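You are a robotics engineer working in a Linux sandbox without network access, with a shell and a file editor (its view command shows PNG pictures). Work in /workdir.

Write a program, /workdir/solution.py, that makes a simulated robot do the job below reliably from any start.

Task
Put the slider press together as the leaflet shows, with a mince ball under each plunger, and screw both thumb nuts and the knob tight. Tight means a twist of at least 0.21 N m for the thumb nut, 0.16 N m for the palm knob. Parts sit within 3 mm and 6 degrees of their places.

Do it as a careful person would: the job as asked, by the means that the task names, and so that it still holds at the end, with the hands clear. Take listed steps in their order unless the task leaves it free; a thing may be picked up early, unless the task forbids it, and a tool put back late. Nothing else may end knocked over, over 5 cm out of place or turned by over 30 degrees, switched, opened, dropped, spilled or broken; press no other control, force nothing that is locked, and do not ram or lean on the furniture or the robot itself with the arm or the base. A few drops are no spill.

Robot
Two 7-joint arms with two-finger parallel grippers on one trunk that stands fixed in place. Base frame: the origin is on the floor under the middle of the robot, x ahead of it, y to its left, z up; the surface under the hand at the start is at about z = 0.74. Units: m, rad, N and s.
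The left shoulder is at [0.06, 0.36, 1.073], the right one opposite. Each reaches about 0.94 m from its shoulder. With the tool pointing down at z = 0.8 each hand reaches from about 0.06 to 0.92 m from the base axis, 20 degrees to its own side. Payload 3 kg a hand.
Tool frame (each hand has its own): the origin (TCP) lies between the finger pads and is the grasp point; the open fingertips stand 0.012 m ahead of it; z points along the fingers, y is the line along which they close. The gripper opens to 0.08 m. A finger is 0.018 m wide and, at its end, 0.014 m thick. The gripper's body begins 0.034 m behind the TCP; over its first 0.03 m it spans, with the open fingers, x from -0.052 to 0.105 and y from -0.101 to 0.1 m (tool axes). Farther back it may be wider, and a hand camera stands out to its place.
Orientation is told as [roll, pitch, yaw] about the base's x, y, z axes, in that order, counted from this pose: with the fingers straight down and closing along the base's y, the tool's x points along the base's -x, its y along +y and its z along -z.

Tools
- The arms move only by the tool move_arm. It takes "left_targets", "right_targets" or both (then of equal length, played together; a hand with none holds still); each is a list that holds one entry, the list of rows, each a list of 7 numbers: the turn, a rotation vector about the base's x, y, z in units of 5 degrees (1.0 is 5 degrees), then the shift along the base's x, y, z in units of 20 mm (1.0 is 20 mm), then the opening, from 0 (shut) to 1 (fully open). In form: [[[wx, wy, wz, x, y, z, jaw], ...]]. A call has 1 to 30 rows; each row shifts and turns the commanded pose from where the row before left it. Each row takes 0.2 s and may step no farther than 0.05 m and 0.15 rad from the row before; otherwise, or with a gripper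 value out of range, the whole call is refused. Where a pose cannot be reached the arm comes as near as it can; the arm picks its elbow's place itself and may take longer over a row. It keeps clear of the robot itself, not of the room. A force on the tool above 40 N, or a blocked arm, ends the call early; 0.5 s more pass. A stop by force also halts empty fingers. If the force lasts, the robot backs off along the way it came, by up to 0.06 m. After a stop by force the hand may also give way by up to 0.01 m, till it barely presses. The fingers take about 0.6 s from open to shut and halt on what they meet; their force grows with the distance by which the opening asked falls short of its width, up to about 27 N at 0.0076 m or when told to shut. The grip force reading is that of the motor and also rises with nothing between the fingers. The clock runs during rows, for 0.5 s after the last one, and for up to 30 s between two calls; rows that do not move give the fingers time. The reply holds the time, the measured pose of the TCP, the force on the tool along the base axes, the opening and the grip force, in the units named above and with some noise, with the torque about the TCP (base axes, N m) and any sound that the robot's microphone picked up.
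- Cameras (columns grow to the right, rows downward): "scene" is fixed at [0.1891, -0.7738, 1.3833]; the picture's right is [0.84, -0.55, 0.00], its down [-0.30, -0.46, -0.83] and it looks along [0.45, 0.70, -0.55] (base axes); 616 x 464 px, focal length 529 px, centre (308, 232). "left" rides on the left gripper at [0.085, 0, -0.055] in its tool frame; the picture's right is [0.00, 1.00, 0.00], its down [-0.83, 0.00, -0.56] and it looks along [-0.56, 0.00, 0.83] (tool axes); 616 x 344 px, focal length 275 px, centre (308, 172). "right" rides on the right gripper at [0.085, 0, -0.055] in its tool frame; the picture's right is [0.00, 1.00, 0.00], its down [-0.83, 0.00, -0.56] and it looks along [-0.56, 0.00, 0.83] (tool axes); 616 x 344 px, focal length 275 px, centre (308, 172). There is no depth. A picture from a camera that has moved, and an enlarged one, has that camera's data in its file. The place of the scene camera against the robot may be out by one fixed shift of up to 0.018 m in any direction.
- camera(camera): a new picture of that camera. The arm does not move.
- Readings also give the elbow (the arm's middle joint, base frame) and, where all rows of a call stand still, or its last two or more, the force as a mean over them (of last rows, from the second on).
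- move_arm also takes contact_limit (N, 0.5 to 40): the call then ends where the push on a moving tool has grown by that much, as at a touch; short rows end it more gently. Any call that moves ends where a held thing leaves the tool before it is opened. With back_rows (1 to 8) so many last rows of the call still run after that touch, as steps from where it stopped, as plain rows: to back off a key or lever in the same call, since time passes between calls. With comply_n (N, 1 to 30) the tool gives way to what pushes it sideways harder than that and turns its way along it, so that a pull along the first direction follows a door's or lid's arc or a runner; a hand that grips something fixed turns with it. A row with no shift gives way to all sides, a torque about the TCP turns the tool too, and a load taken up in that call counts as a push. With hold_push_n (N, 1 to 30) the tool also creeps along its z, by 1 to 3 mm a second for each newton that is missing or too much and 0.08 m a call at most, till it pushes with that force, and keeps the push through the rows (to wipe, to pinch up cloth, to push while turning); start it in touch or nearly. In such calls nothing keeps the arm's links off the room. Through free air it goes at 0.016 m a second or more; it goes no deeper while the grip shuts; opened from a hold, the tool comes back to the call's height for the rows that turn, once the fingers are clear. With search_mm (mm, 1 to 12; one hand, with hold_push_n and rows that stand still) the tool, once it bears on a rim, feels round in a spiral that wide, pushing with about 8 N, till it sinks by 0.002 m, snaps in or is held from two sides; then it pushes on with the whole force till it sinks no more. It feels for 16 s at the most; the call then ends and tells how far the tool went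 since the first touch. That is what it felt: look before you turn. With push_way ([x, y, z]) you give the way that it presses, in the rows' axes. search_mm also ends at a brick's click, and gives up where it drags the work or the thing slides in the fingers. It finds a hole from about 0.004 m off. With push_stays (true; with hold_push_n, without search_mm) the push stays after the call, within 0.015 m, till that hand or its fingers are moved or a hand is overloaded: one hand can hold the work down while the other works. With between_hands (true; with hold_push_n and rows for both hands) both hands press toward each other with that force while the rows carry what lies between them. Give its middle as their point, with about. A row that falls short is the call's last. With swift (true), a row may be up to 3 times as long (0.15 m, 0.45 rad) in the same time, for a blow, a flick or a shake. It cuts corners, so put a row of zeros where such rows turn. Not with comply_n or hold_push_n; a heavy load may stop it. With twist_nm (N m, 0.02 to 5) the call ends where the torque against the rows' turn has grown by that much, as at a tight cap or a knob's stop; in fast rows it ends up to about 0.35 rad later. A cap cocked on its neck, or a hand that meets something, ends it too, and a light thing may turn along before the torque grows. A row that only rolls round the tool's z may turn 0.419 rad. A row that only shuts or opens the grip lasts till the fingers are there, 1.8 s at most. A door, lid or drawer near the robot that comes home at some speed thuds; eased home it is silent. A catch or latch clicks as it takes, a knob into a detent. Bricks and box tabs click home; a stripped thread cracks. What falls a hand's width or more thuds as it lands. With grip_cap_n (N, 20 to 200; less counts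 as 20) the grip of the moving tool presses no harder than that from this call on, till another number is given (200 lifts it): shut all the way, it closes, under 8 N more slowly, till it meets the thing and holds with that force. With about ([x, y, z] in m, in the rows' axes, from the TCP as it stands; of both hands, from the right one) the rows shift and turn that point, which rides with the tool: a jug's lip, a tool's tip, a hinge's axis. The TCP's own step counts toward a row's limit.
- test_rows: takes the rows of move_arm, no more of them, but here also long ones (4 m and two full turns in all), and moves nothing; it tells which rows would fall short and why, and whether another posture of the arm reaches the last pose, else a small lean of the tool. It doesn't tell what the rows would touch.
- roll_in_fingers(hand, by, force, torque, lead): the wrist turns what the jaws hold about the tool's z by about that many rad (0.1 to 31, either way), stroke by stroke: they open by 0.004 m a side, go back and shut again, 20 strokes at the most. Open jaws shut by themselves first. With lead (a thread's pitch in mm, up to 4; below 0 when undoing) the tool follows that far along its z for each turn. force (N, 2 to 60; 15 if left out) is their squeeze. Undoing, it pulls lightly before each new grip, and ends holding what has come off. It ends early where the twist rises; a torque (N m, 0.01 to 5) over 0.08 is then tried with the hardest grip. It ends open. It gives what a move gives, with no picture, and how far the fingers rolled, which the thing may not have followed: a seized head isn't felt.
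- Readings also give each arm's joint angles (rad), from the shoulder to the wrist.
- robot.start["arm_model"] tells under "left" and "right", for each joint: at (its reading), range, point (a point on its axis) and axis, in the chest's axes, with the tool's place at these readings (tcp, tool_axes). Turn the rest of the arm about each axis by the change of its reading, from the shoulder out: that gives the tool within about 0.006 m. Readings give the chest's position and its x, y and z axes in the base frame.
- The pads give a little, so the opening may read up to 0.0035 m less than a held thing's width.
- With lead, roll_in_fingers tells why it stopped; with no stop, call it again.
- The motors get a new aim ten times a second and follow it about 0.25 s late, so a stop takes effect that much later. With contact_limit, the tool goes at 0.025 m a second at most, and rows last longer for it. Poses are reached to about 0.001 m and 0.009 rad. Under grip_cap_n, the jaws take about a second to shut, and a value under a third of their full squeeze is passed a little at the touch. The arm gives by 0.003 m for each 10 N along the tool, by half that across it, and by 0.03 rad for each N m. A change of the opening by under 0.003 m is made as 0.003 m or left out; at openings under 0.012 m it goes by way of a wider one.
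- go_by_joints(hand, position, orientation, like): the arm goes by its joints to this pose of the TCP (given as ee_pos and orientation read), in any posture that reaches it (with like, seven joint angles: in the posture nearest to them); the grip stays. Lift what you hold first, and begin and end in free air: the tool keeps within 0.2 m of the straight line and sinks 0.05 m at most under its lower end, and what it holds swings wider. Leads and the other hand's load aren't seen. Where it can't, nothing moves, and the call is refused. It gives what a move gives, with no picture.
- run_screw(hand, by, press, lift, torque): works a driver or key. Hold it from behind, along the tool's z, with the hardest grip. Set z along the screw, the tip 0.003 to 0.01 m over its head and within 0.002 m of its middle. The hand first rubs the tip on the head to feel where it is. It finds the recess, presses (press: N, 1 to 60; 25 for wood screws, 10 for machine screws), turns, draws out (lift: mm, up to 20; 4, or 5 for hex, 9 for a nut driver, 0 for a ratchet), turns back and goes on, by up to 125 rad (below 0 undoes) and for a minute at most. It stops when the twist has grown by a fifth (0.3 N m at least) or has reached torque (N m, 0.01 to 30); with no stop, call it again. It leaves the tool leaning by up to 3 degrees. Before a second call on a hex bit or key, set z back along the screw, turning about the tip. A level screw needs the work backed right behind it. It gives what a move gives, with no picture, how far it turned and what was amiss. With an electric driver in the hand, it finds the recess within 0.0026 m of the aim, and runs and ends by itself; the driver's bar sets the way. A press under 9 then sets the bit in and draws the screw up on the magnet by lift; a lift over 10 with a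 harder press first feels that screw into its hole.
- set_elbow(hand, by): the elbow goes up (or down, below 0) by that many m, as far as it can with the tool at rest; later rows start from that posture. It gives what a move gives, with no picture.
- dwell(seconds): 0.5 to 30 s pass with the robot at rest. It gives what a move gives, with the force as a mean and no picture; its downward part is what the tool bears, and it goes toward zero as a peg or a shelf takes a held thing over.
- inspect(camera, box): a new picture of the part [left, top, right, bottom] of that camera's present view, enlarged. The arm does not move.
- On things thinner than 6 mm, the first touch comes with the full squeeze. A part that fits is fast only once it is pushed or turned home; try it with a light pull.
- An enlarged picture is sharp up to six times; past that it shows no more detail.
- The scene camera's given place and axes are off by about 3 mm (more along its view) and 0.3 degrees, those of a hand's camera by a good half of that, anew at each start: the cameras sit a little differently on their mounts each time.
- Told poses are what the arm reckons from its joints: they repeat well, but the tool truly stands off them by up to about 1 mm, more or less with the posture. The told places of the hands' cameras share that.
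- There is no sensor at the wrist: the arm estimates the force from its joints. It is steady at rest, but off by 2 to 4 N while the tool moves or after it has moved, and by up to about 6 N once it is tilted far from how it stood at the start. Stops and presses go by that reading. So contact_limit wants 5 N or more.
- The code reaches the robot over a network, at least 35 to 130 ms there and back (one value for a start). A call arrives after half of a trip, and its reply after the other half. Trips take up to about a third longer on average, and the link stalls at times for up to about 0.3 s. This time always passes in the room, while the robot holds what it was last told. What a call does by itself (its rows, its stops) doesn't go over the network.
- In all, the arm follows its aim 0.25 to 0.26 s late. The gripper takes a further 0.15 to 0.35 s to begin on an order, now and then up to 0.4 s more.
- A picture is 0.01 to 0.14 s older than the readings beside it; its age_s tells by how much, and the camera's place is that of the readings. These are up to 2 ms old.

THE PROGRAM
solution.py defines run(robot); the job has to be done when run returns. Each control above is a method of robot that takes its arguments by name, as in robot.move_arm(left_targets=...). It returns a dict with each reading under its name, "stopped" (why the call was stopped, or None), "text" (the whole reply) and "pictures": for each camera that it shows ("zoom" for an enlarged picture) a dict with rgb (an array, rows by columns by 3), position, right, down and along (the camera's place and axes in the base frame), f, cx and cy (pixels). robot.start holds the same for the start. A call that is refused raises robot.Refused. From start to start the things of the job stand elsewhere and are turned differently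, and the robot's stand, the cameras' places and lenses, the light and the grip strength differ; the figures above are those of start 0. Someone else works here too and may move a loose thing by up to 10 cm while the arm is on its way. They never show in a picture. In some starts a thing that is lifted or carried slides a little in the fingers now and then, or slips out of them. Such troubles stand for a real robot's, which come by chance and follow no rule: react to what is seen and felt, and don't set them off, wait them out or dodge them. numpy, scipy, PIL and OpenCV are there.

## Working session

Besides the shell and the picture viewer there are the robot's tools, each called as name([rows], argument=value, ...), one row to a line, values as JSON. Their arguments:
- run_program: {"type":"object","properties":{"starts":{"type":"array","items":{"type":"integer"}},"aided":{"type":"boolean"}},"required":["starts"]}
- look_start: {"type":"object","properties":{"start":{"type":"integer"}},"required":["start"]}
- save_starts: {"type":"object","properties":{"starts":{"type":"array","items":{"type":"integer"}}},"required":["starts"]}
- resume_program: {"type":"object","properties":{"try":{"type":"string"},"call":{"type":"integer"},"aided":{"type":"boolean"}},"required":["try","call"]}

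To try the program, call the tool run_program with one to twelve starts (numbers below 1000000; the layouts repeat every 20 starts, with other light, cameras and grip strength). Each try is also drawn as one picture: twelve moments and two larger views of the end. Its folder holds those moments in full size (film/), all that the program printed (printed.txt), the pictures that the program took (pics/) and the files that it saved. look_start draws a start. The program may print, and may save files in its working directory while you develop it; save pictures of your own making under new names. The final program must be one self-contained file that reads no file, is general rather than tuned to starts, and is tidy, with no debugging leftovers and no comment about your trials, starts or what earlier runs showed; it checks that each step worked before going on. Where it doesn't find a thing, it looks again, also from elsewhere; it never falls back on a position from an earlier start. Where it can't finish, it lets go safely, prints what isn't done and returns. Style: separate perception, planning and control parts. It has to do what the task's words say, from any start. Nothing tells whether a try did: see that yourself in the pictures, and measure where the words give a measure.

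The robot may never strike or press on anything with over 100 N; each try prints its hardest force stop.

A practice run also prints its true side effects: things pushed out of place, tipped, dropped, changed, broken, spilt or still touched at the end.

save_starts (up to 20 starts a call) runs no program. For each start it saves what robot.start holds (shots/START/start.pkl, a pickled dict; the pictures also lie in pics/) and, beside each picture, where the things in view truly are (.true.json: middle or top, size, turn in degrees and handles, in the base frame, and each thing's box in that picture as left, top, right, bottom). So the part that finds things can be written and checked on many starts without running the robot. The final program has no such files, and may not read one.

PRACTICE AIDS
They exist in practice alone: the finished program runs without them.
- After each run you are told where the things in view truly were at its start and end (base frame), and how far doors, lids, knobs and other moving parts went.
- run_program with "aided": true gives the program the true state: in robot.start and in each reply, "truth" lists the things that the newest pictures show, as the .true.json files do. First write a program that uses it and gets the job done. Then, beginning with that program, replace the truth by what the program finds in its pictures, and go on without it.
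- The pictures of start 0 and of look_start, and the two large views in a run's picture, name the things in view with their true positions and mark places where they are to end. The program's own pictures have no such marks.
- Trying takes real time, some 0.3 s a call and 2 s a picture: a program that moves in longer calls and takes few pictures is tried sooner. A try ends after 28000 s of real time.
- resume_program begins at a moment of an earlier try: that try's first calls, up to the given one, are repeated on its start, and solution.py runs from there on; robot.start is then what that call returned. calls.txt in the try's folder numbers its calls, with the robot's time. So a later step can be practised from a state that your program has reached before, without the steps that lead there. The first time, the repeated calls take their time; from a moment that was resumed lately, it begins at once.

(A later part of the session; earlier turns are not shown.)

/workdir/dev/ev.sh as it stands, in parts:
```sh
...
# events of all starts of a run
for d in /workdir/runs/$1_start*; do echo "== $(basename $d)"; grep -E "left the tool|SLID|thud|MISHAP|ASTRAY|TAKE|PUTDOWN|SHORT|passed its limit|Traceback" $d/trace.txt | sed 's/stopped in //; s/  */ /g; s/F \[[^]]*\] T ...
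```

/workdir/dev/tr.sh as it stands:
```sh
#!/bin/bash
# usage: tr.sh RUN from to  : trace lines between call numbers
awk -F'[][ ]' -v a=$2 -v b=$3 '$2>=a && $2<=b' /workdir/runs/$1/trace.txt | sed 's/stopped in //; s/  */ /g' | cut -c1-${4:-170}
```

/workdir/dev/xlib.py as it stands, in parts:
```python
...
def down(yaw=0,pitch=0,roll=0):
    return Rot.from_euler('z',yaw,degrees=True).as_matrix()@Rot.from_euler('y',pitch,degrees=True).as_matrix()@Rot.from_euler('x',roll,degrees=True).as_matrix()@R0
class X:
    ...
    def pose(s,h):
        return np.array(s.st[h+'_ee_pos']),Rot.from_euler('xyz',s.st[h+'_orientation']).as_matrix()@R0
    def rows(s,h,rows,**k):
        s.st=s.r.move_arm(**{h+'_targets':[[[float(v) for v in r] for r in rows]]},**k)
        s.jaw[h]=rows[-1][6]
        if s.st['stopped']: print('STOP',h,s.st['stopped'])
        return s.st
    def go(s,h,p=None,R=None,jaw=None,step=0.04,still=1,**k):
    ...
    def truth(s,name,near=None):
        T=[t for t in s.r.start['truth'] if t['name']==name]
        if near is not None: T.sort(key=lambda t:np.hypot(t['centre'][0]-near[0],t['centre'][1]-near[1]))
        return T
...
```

View /workdir/runs/021_start16/film.png

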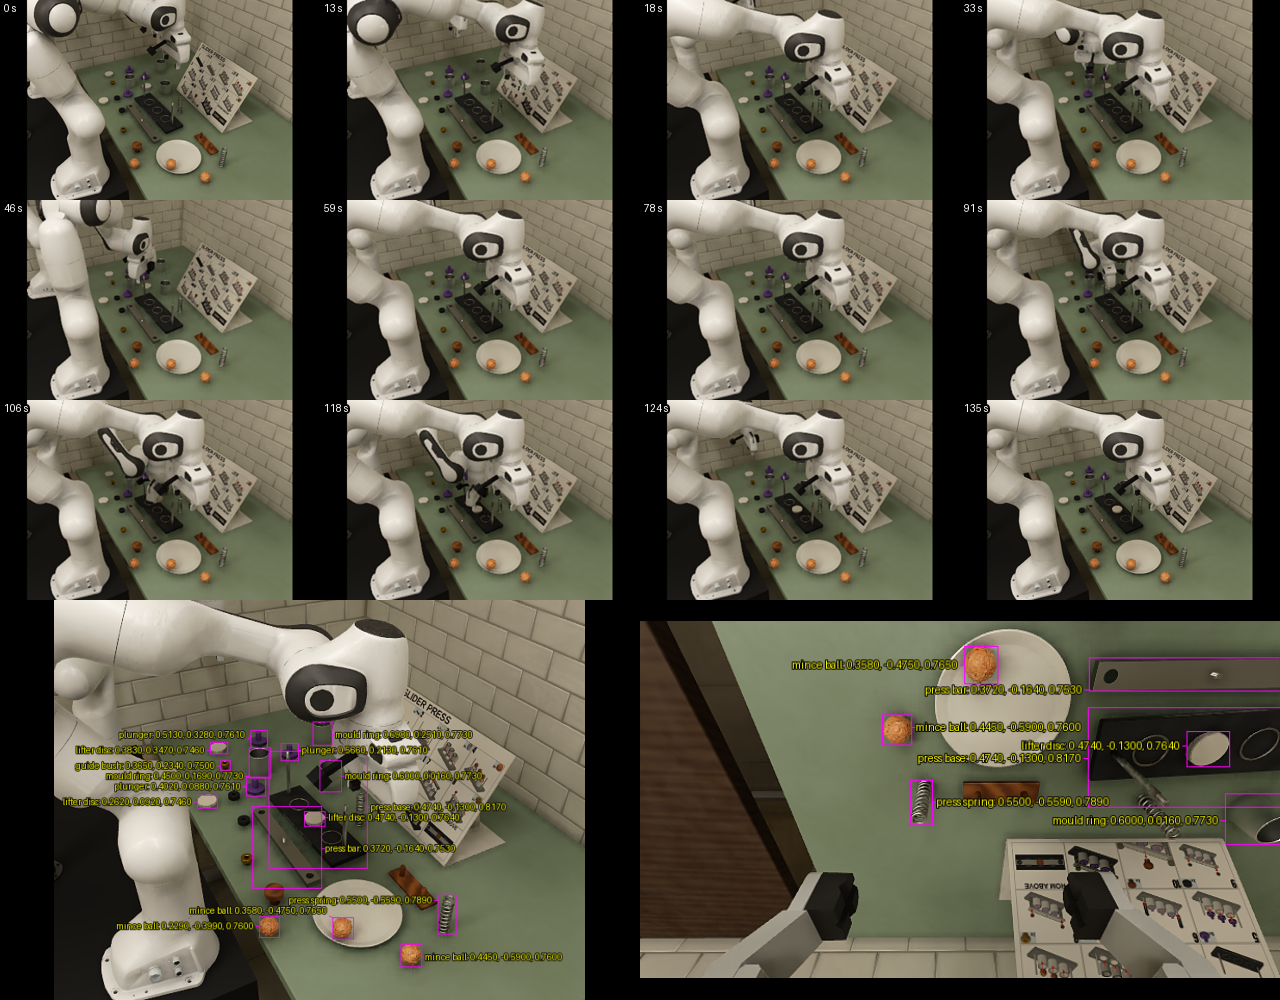

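```bash
cd /workdir; for s in 4 8 11 17 18 19; do echo "== $s"; grep -E "left the tool|SLID|thud|MISHAP|ASTRAY|SHORT|passed its limit|blocked" runs/021_start$s/trace.txt | sed 's/stopped in //; s/  */ /g; s/F \[[^]]*\] Tz[-0-9.]* //' | cut -c1-190 | head -9; done; grep -h "^\[.*END" runs/021_start*/trace.txt
```

```text
== 4
[130 205] SLID [ 1.4 -0.2 14.3] tilt0.5
[217 324] MISHAP the fingers did not close on the mince ball
[297 438] move r [ 780.9 -316.4 37.4] gap39.1 gf3 row 2 (right hand): the held thing left the tool
[297 438] MISHAP the right arm did not get where it was sent
[508 727] MISHAP there is no room to fit the guide bush
[542 774] MISHAP the guide bush is not where it was
== 8
[155 216] SLID [ 1.4 -0.2 57.5] tilt0.7
[198 280] move r [ 354.3 -373.3 27.6] gap38.0 gf19 row 1 (right hand): the held thing left the tool
[221 308] move r [ 477.5 -410.6 34.2] gap38.0 gf19 row 1 (right hand): the held thing left the tool
[221 308] MISHAP the right arm did not get where it was sent
[292 405] SLID [-2.4 -0. 28.6] tilt0.5
[528 717] SLID [-2.3 0.6 24.5] tilt6.4
[542 740] MISHAP the guide bush does not go into its place
[623 858] SLID [-0.4 0.5 24.6] tilt1.0
[632 870] MISHAP the guide bush does not go into its place
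== 11
[146 199] move l [482.6 124.9 183.7] gap0.0 gf34 row 4 (left hand): the held thing left the tool
[146 199] MISHAP the left arm did not get where it was sent
[220 309] MISHAP no mould ring was found
[243 340] MISHAP no mould ring was found
[265 381] MISHAP no mould ring was found
[285 413] MISHAP no mould ring was found
[306 447] MISHAP no mould ring was found
== 17
[340 467] MISHAP the plunger is not where it was
[411 569] ASTRAY plunger [2. 1.9 1.4] tilt0.8 true-[1.9 0.6 2.3] tilt0
[579 827] MISHAP the guide bush does not go into its place
[665 969] MISHAP the guide bush does not go into its place
[828 1553] move r [476.4 -46.9 172.2] gap41.8 gf42 row 8 (right hand): the force on the tool passed its limit at 56 N (the readings are from after the stop)
[831 1557] move r [438.1 5. 196.7] gap0.0 gf34 row 4 (right hand): the held thing left the tool
[831 1557] MISHAP the right arm did not get where it was sent
[853 1590] MISHAP the base was not found
[873 1621] MISHAP the base was not found
== 18
[185 248] SLID [ 1.2 0.3 58.4] tilt0.7
[225 305] move r [ 452.7 -542.3 27. ] gap39.0 gf2 row 1 (right hand): the held thing left the tool
[434 581] move l [488.2 47.8 143.9] gap0.0 gf29 row 3 (left hand): the held thing left the tool
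[434 581] MISHAP the left arm did not get where it was sent
[460 621] MISHAP the guide bush is not where it was
[485 659] MISHAP the guide bush is not where it was
[510 698] MISHAP the guide bush is not where it was
[536 737] MISHAP the guide bush is not where it was
== 19
[221 297] move r [ 341.1 -157.3 27.2] gap36.5 gf26 row 1 (right hand): the held thing left the tool
[222 298] MISHAP the fingers did not close on the mince ball
[414 562] SLID [ -2.9 -1.9 100.5] tilt0.2
[415 562] SLID [ -3.7 -2.1 100.7] tilt0.4
[425 578] SLID [-5.7 -1.7 98.9] tilt0.7
[426 578] SLID [-6. -1.7 99.5] tilt0.6
[432 590] SLID [-7.5 -1.3 99.4] tilt1.0
[433 590] SLID [-8.1 -1.2 99.7] tilt1.4
[460 638] MISHAP the spring does not go into its place
[53 99] END elbow 0.507
[306 447] END elbow 0.4389
[76 135] END elbow 0.453
[915 1689] END elbow 0.5588
[537 742] END elbow 0.403
[817 1680] END elbow 0.4571
[704 1500] END elbow 0.3949
[623 1392] END elbow 0.4089
[812 1122] END elbow 0.4171
[578 1332] END elbow 0.4771
```

```bash
cd /workdir; f(){ dev/tr.sh $1 $2 $3 170 | grep -v -E "fit#|set_|feel" | sed 's/F \[[^]]*\] Tz[-0-9.]* //'; echo; }; f 021_start8 195 201; f 021_start19 218 223; f 021_start18 222 229;  f 021_start4 205 218; f 021_start4 291 297; for s in 5 9 17; do awk '/TAKE ball/{p=1} /INSERT|PUTDOWN|SURVEY/{if(p)printf "| ";p=0} p&&/gap(3[0-9]|4[0-9])\./{for(i=1;i<=NF;i++) if($i~/^gap/) printf "%s %s; ", $i,$(i+1)}' runs/021_start$s/trace.txt; echo; done
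```

```text
[197 278] lineup 2 [-0.3 -0.4 0.8] [0.1 0.1 0.1] yaw-0
[198 280] move r [ 354.3 -373.3 27.6] gap38.0 gf19 row 1 (right hand): the held thing left the tool
[200 282] INSERT ball 0.0

[219 294] move r [ 341.1 -157.2 27.1] gap55.0 gf0 
[221 297] move r [ 341.1 -157.3 27.2] gap36.5 gf26 row 1 (right hand): the held thing left the tool
[222 298] move r [ 341.2 -157.3 27.2] gap55.4 gf0 
[222 298] MISHAP the fingers did not close on the mince ball

[222 300] lineup 2 [-0.2 0.6 -0.1] [-0.2 -0. 0.1] yaw-60
[223 301] move r [ 452.8 -542.3 27. ] gap40.1 gf3 
[224 303] move r [ 452.8 -542.3 27. ] gap44.1 gf0 
[225 305] move r [ 452.7 -542.3 27. ] gap39.0 gf2 row 1 (right hand): the held thing left the tool
[226 307] move r [ 452.8 -542.3 27. ] gap42.4 gf0 
[227 308] move r [ 452.7 -542.3 27. ] gap39.0 gf6 
[229 310] INSERT ball -0.08

[205 305] move r [ 644.5 -218.5 74.2] gap59.6 gf35 
[206 307] move r [ 644.5 -218.5 74.2] gap67.7 gf0 
[208 308] SEATED ring [ 0.7 -0. 0.3] tilt0.3 true-[ 0.6 -0.8 0.4] tilt0
[208 308] TAKE ball right [ 620.2 -606.8 740. ] yaw-22 lean0
[213 319] move r [ 621.4 -605.1 25.9] gap54.5 gf0 
[215 320] lineup 1 [0.2 0.3 0.2] [-0.1 0.1 0.1] yaw-22
[216 322] move r [ 620.2 -605.9 27.1] gap36.9 gf25 
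[217 324] move r [ 620.3 -605.9 27.1] gap54.9 gf0 
[217 324] MISHAP the fingers did not close on the mince ball

[292 433] lineup 2 [0.8 0.2 0.1] [-0.2 -0.1 0. ] yaw-0
[293 435] move r [ 781.1 -317.3 27.3] gap40.0 gf3 
[294 436] move r [ 781.1 -317.3 27.3] gap43.9 gf0 
[295 437] move r [ 781.1 -317.3 27.3] gap39.1 gf13 
[297 438] move r [ 780.9 -316.4 37.4] gap39.1 gf3 row 2 (right hand): the held thing left the tool
[297 438] MISHAP the right arm did not get where it was sent

gap40.1 gf2; gap43.1 gf0; gap39.6 gf5; | gap40.3 gf2; gap43.3 gf0; gap39.7 gf4; | gap39.0 gf6; | 
gap39.8 gf2; gap43.8 gf0; gap38.7 gf8; | gap39.1 gf7; | gap40.0 gf4; | 
gap39.9 gf0; gap43.2 gf0; gap38.8 gf8; | gap38.8 gf7; | gap38.9 gf6; | 
```

```bash
cd /workdir; cat > dev/e10.py <<'EOF'

def run(robot):
    x=X(robot)
    b=min(x.truth('mince ball'),key=lambda b:abs(b['centre'][0]-.5)+abs(b['centre'][1]+.35))
    c=np.array(b['centre']); h='right'; R=down(0)
    x.go(h,[x.pose(h)[0][0],x.pose(h)[0][1],1.0]); x.go(h,[c[0],c[1],1.0],R,jaw=0.055/0.08)
    x.go(h,c+[0,0,0.04],R); x.go(h,c+[0,0,0.007],R,step=0.01)
    def one(w,**k): x.rows(h,[[0]*6+[w/80]],**k)
    def rd(): return '%.1f/%.0f'%(x.st[h+'_finger_gap']*1000,x.st[h+'_grasp_force'])+('!' if x.st['stopped'] else '')
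    def ramp(ws): x.rows(h,[[0,0,0,0,0,0.0005*(-1)**i,w/80] for i,w in enumerate(ws)])
    S={'39.5':lambda:one(39.5),'38':lambda:one(38),'44,39':lambda:(one(44),one(39)),'ramp38.5':lambda:ramp(list(np.linspace(53,38.5,12))+[38.5]*2),
       'mv38.5':lambda:ramp([38.5]*6),'cap38.5':lambda:one(38.5,grip_cap_n=20)}
    for name,f in S.items():
        out=[]
        for k in range(9):
            f(); a=rd(); x.st=robot.dwell(seconds=1.0); x.st.setdefault('stopped',None); out.append(a+'>'+rd()); one(55)
        print('R',name,' '.join(out))
    x.go(h,c+[0,0,0.05],R,step=0.01)
EOF
cat dev/xlib.py dev/e10.py > solution.py
```

```text
(no output)
```

run_program(starts=[8,19], aided=true)

```text
start 8: the program ran to its end; ended at 254 s after 176 calls; force stops 0; side effects: none; picture: runs/022_start8/film.png
truly, at the start (base frame, m): press base middle [0.582, -0.114, 0.817], turned -88.0 degrees; lifter disc middle [0.586, 0.277, 0.746], turned 119.0 degrees; mould ring middle [0.693, 0.091, 0.773], turned -102.0 degrees; mince ball middle [0.477, -0.411, 0.765], turned 176.0 degrees; plunger middle [0.378, 0.103, 0.761], turned 126.0 degrees; lifter disc middle [0.499, 0.396, 0.746], turned -165.0 degrees; mould ring middle [0.72, 0.184, 0.773], turned 121.0 degrees; mince ball middle [0.748, -0.246, 0.76], turned 58.0 degrees; plunger middle [0.604, 0.155, 0.761], turned 82.0 degrees; lifter disc middle [0.398, 0.238, 0.746], turned 27.0 degrees; mould ring middle [0.492, 0.116, 0.773], turned 76.0 degrees; mince ball middle [0.355, -0.373, 0.76], turned 92.0 degrees; plunger middle [0.766, 0.324, 0.761], turned -131.0 degrees; press bar middle [0.443, -0.124, 0.753], turned 83.0 degrees; press spring middle [0.73, -0.366, 0.789], turned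 2.0 degrees; guide bush middle [0.379, 0.375, 0.75], turned 16.0 degrees
truly, at the end (base frame, m): press base middle [0.582, -0.114, 0.817], turned -88.0 degrees; lifter disc middle [0.586, 0.277, 0.746], turned 119.0 degrees; mould ring middle [0.693, 0.091, 0.773], turned -102.0 degrees; mince ball middle [0.494, -0.481, 0.765], turned -179.0 degrees; plunger middle [0.378, 0.103, 0.761], turned 126.0 degrees; lifter disc middle [0.499, 0.396, 0.746], turned -165.0 degrees; mould ring middle [0.72, 0.184, 0.773], turned 121.0 degrees; mince ball middle [0.748, -0.246, 0.76], turned 58.0 degrees; plunger middle [0.604, 0.155, 0.761], turned 82.0 degrees; lifter disc middle [0.398, 0.238, 0.746], turned 27.0 degrees; mould ring middle [0.492, 0.116, 0.773], turned 76.0 degrees; mince ball middle [0.355, -0.373, 0.76], turned 92.0 degrees; plunger middle [0.766, 0.324, 0.761], turned -131.0 degrees; press bar middle [0.443, -0.124, 0.753], turned 83.0 degrees; press spring middle [0.73, -0.366, 0.789], turned 2.0 degrees; press spring middle [0.804, -0.424, 0.789], turned 37.0 degrees
R 39.5 40.0/0>40.0/0 40.0/0>40.0/0 40.0/0>40.0/0 40.0/0>40.0/0 40.0/0>40.0/0 40.0/0>40.0/0 40.0/0>40.0/0 40.0/0>40.0/0 40.0/0>40.0/0
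R 38 38.0/0>38.0/0 38.0/0>38.0/0 38.0/0>38.0/0 38.0/0>38.0/0 38.0/0>38.0/0 38.0/0>38.0/0 38.0/0>38.0/0 38.0/0>38.0/0 38.0/0>38.0/0
R 44,39 39.1/0>39.1/0 39.1/0>39.1/0 39.1/0>39.1/0 39.1/0>39.1/0 39.1/0>39.1/0 39.1/0>39.1/0 39.1/0>39.1/0 39.1/0>39.1/0 39.1/0>39.1/0
R ramp38.5 40.0/0>40.0/0 38.0/0>38.0/0 40.0/0>40.0/0 38.0/0>38.0/0 40.0/0>40.0/0 38.0/0>38.0/0 38.0/0>38.0/0 38.0/0>38.0/0 38.0/0>38.0/0
R mv38.5 38.0/0>38.0/0 38.0/0>38.0/0 38.0/0>38.0/0 38.0/0>38.0/0 38.0/0>38.0/0 38.0/0>38.0/0 38.0/0>38.0/0 38.0/0>38.0/0 38.0/0>38.0/0
R cap38.5 38.0/0>38.0/0 38.0/0>38.0/0 38.0/0>38.0/0 38.0/0>38.0/0 38.0/0>38.0/0 38.0/0>38.0/0 38.0/0>38.0/0 38.0/0>38.0/0 38.0/0>38.0/0

start 19: the program ran to its end; ended at 265 s after 176 calls; force stops 0; side effects: none; picture: runs/022_start19/film.png
truly, at the start (base frame, m): press base middle [0.543, -0.007, 0.817], turned -92.0 degrees; lifter disc middle [0.428, 0.223, 0.746], turned 9.0 degrees; mould ring middle [0.565, 0.224, 0.773], turned 103.0 degrees; mince ball middle [0.355, -0.421, 0.76], turned 110.0 degrees; plunger middle [0.312, 0.254, 0.761], turned -41.0 degrees; lifter disc middle [0.439, 0.529, 0.746], turned -58.0 degrees; mould ring middle [0.566, 0.366, 0.773], turned 24.0 degrees; mince ball middle [0.341, -0.158, 0.76], turned 170.0 degrees; plunger middle [0.687, 0.258, 0.761], turned -45.0 degrees; lifter disc middle [0.321, 0.41, 0.746], turned 172.0 degrees; mould ring middle [0.75, 0.407, 0.773], turned -10.0 degrees; mince ball middle [0.535, -0.295, 0.766], turned 86.0 degrees; plunger middle [0.652, 0.115, 0.761], turned 80.0 degrees; press bar middle [0.425, -0.016, 0.753], turned -90.0 degrees; press spring middle [0.794, -0.221, 0.789], turned -89.0 degrees; guide bush middle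 [0.406, 0.343, 0.75], turned 101.0 degrees
truly, at the end (base frame, m): press base middle [0.543, -0.007, 0.817], turned -92.0 degrees; lifter disc middle [0.428, 0.223, 0.746], turned 9.0 degrees; mould ring middle [0.565, 0.224, 0.773], turned 103.0 degrees; plunger middle [0.312, 0.254, 0.761], turned -41.0 degrees; lifter disc middle [0.439, 0.529, 0.746], turned -58.0 degrees; mould ring middle [0.566, 0.366, 0.773], turned 24.0 degrees; mince ball middle [0.341, -0.158, 0.76], turned 170.0 degrees; plunger middle [0.687, 0.258, 0.761], turned -45.0 degrees; lifter disc middle [0.321, 0.41, 0.746], turned 172.0 degrees; mould ring middle [0.75, 0.407, 0.773], turned -10.0 degrees; mince ball middle [0.534, -0.294, 0.766], turned 86.0 degrees; plunger middle [0.652, 0.115, 0.761], turned 80.0 degrees; press bar middle [0.425, -0.016, 0.753], turned -90.0 degrees; press spring middle [0.794, -0.221, 0.789], turned -89.0 degrees; guide bush middle [0.406, 0.343, 0.75], turned 101.0 degrees; press spring middle [0.697, -0.421, 0.789], turned 86.0 degrees
R 39.5 39.6/0>39.6/0 39.6/0>39.6/0 39.6/0>39.6/0 39.6/0>39.6/0 39.6/0>39.6/0 39.6/0>39.6/0 39.6/0>39.6/0 39.6/0>39.6/0 39.6/0>39.6/0
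R 38 38.4/4>38.4/4 38.4/4>38.4/3 36.0/32>38.4/1 37.2/6>37.2/7 37.2/6>37.2/6 38.4/1>38.4/1 37.2/6>37.2/6 38.4/1>38.4/1 37.2/6>37.2/6
R 44,39 39.1/0>39.1/0 39.1/0>39.1/0 39.1/0>39.1/0 39.1/0>39.1/0 39.1/0>39.1/0 39.1/0>39.1/0 39.1/0>39.1/0 39.1/0>39.1/0 39.1/0>39.1/0
R ramp38.5 38.4/1>38.4/1 38.4/1>38.4/0 39.6/0>39.6/0 38.6/0>38.6/0 38.6/0>38.6/0 38.4/1>38.4/1 38.4/1>38.4/0 38.6/0>38.6/0 39.6/0>39.6/0
R mv38.5 38.6/0>38.6/0 38.6/0>38.6/0 38.6/0>38.6/0 38.6/0>38.6/0 38.6/0>38.6/0 38.6/0>38.6/0 38.6/0>38.6/0 38.6/0>38.6/0 38.6/0>38.6/0
R cap38.5 39.6/0>39.6/0 39.6/0>39.6/0 39.8/0>39.8/0 39.8/0>39.8/0 39.8/0>39.8/0 39.8/0>39.8/0 39.8/0>39.8/0 38.4/0>38.4/1 40.6/0>38.2/2
```

```bash
cd /workdir; ls; wc -l src/*
```

```text
dev
pics
runs
shots
solution.py
src
start0
v
  106 src/10_head.py
  212 src/20_shapes.py
   92 src/30_parts.py
  234 src/40_edges.py
  128 src/50_survey.py
  160 src/55_finding.py
  115 src/58_measuring.py
  193 src/60_planning.py
  222 src/62_choosing.py
  205 src/70_control.py
   51 src/75_looking.py
  236 src/80_handling.py
   78 src/90_job.py
 2032 total
```

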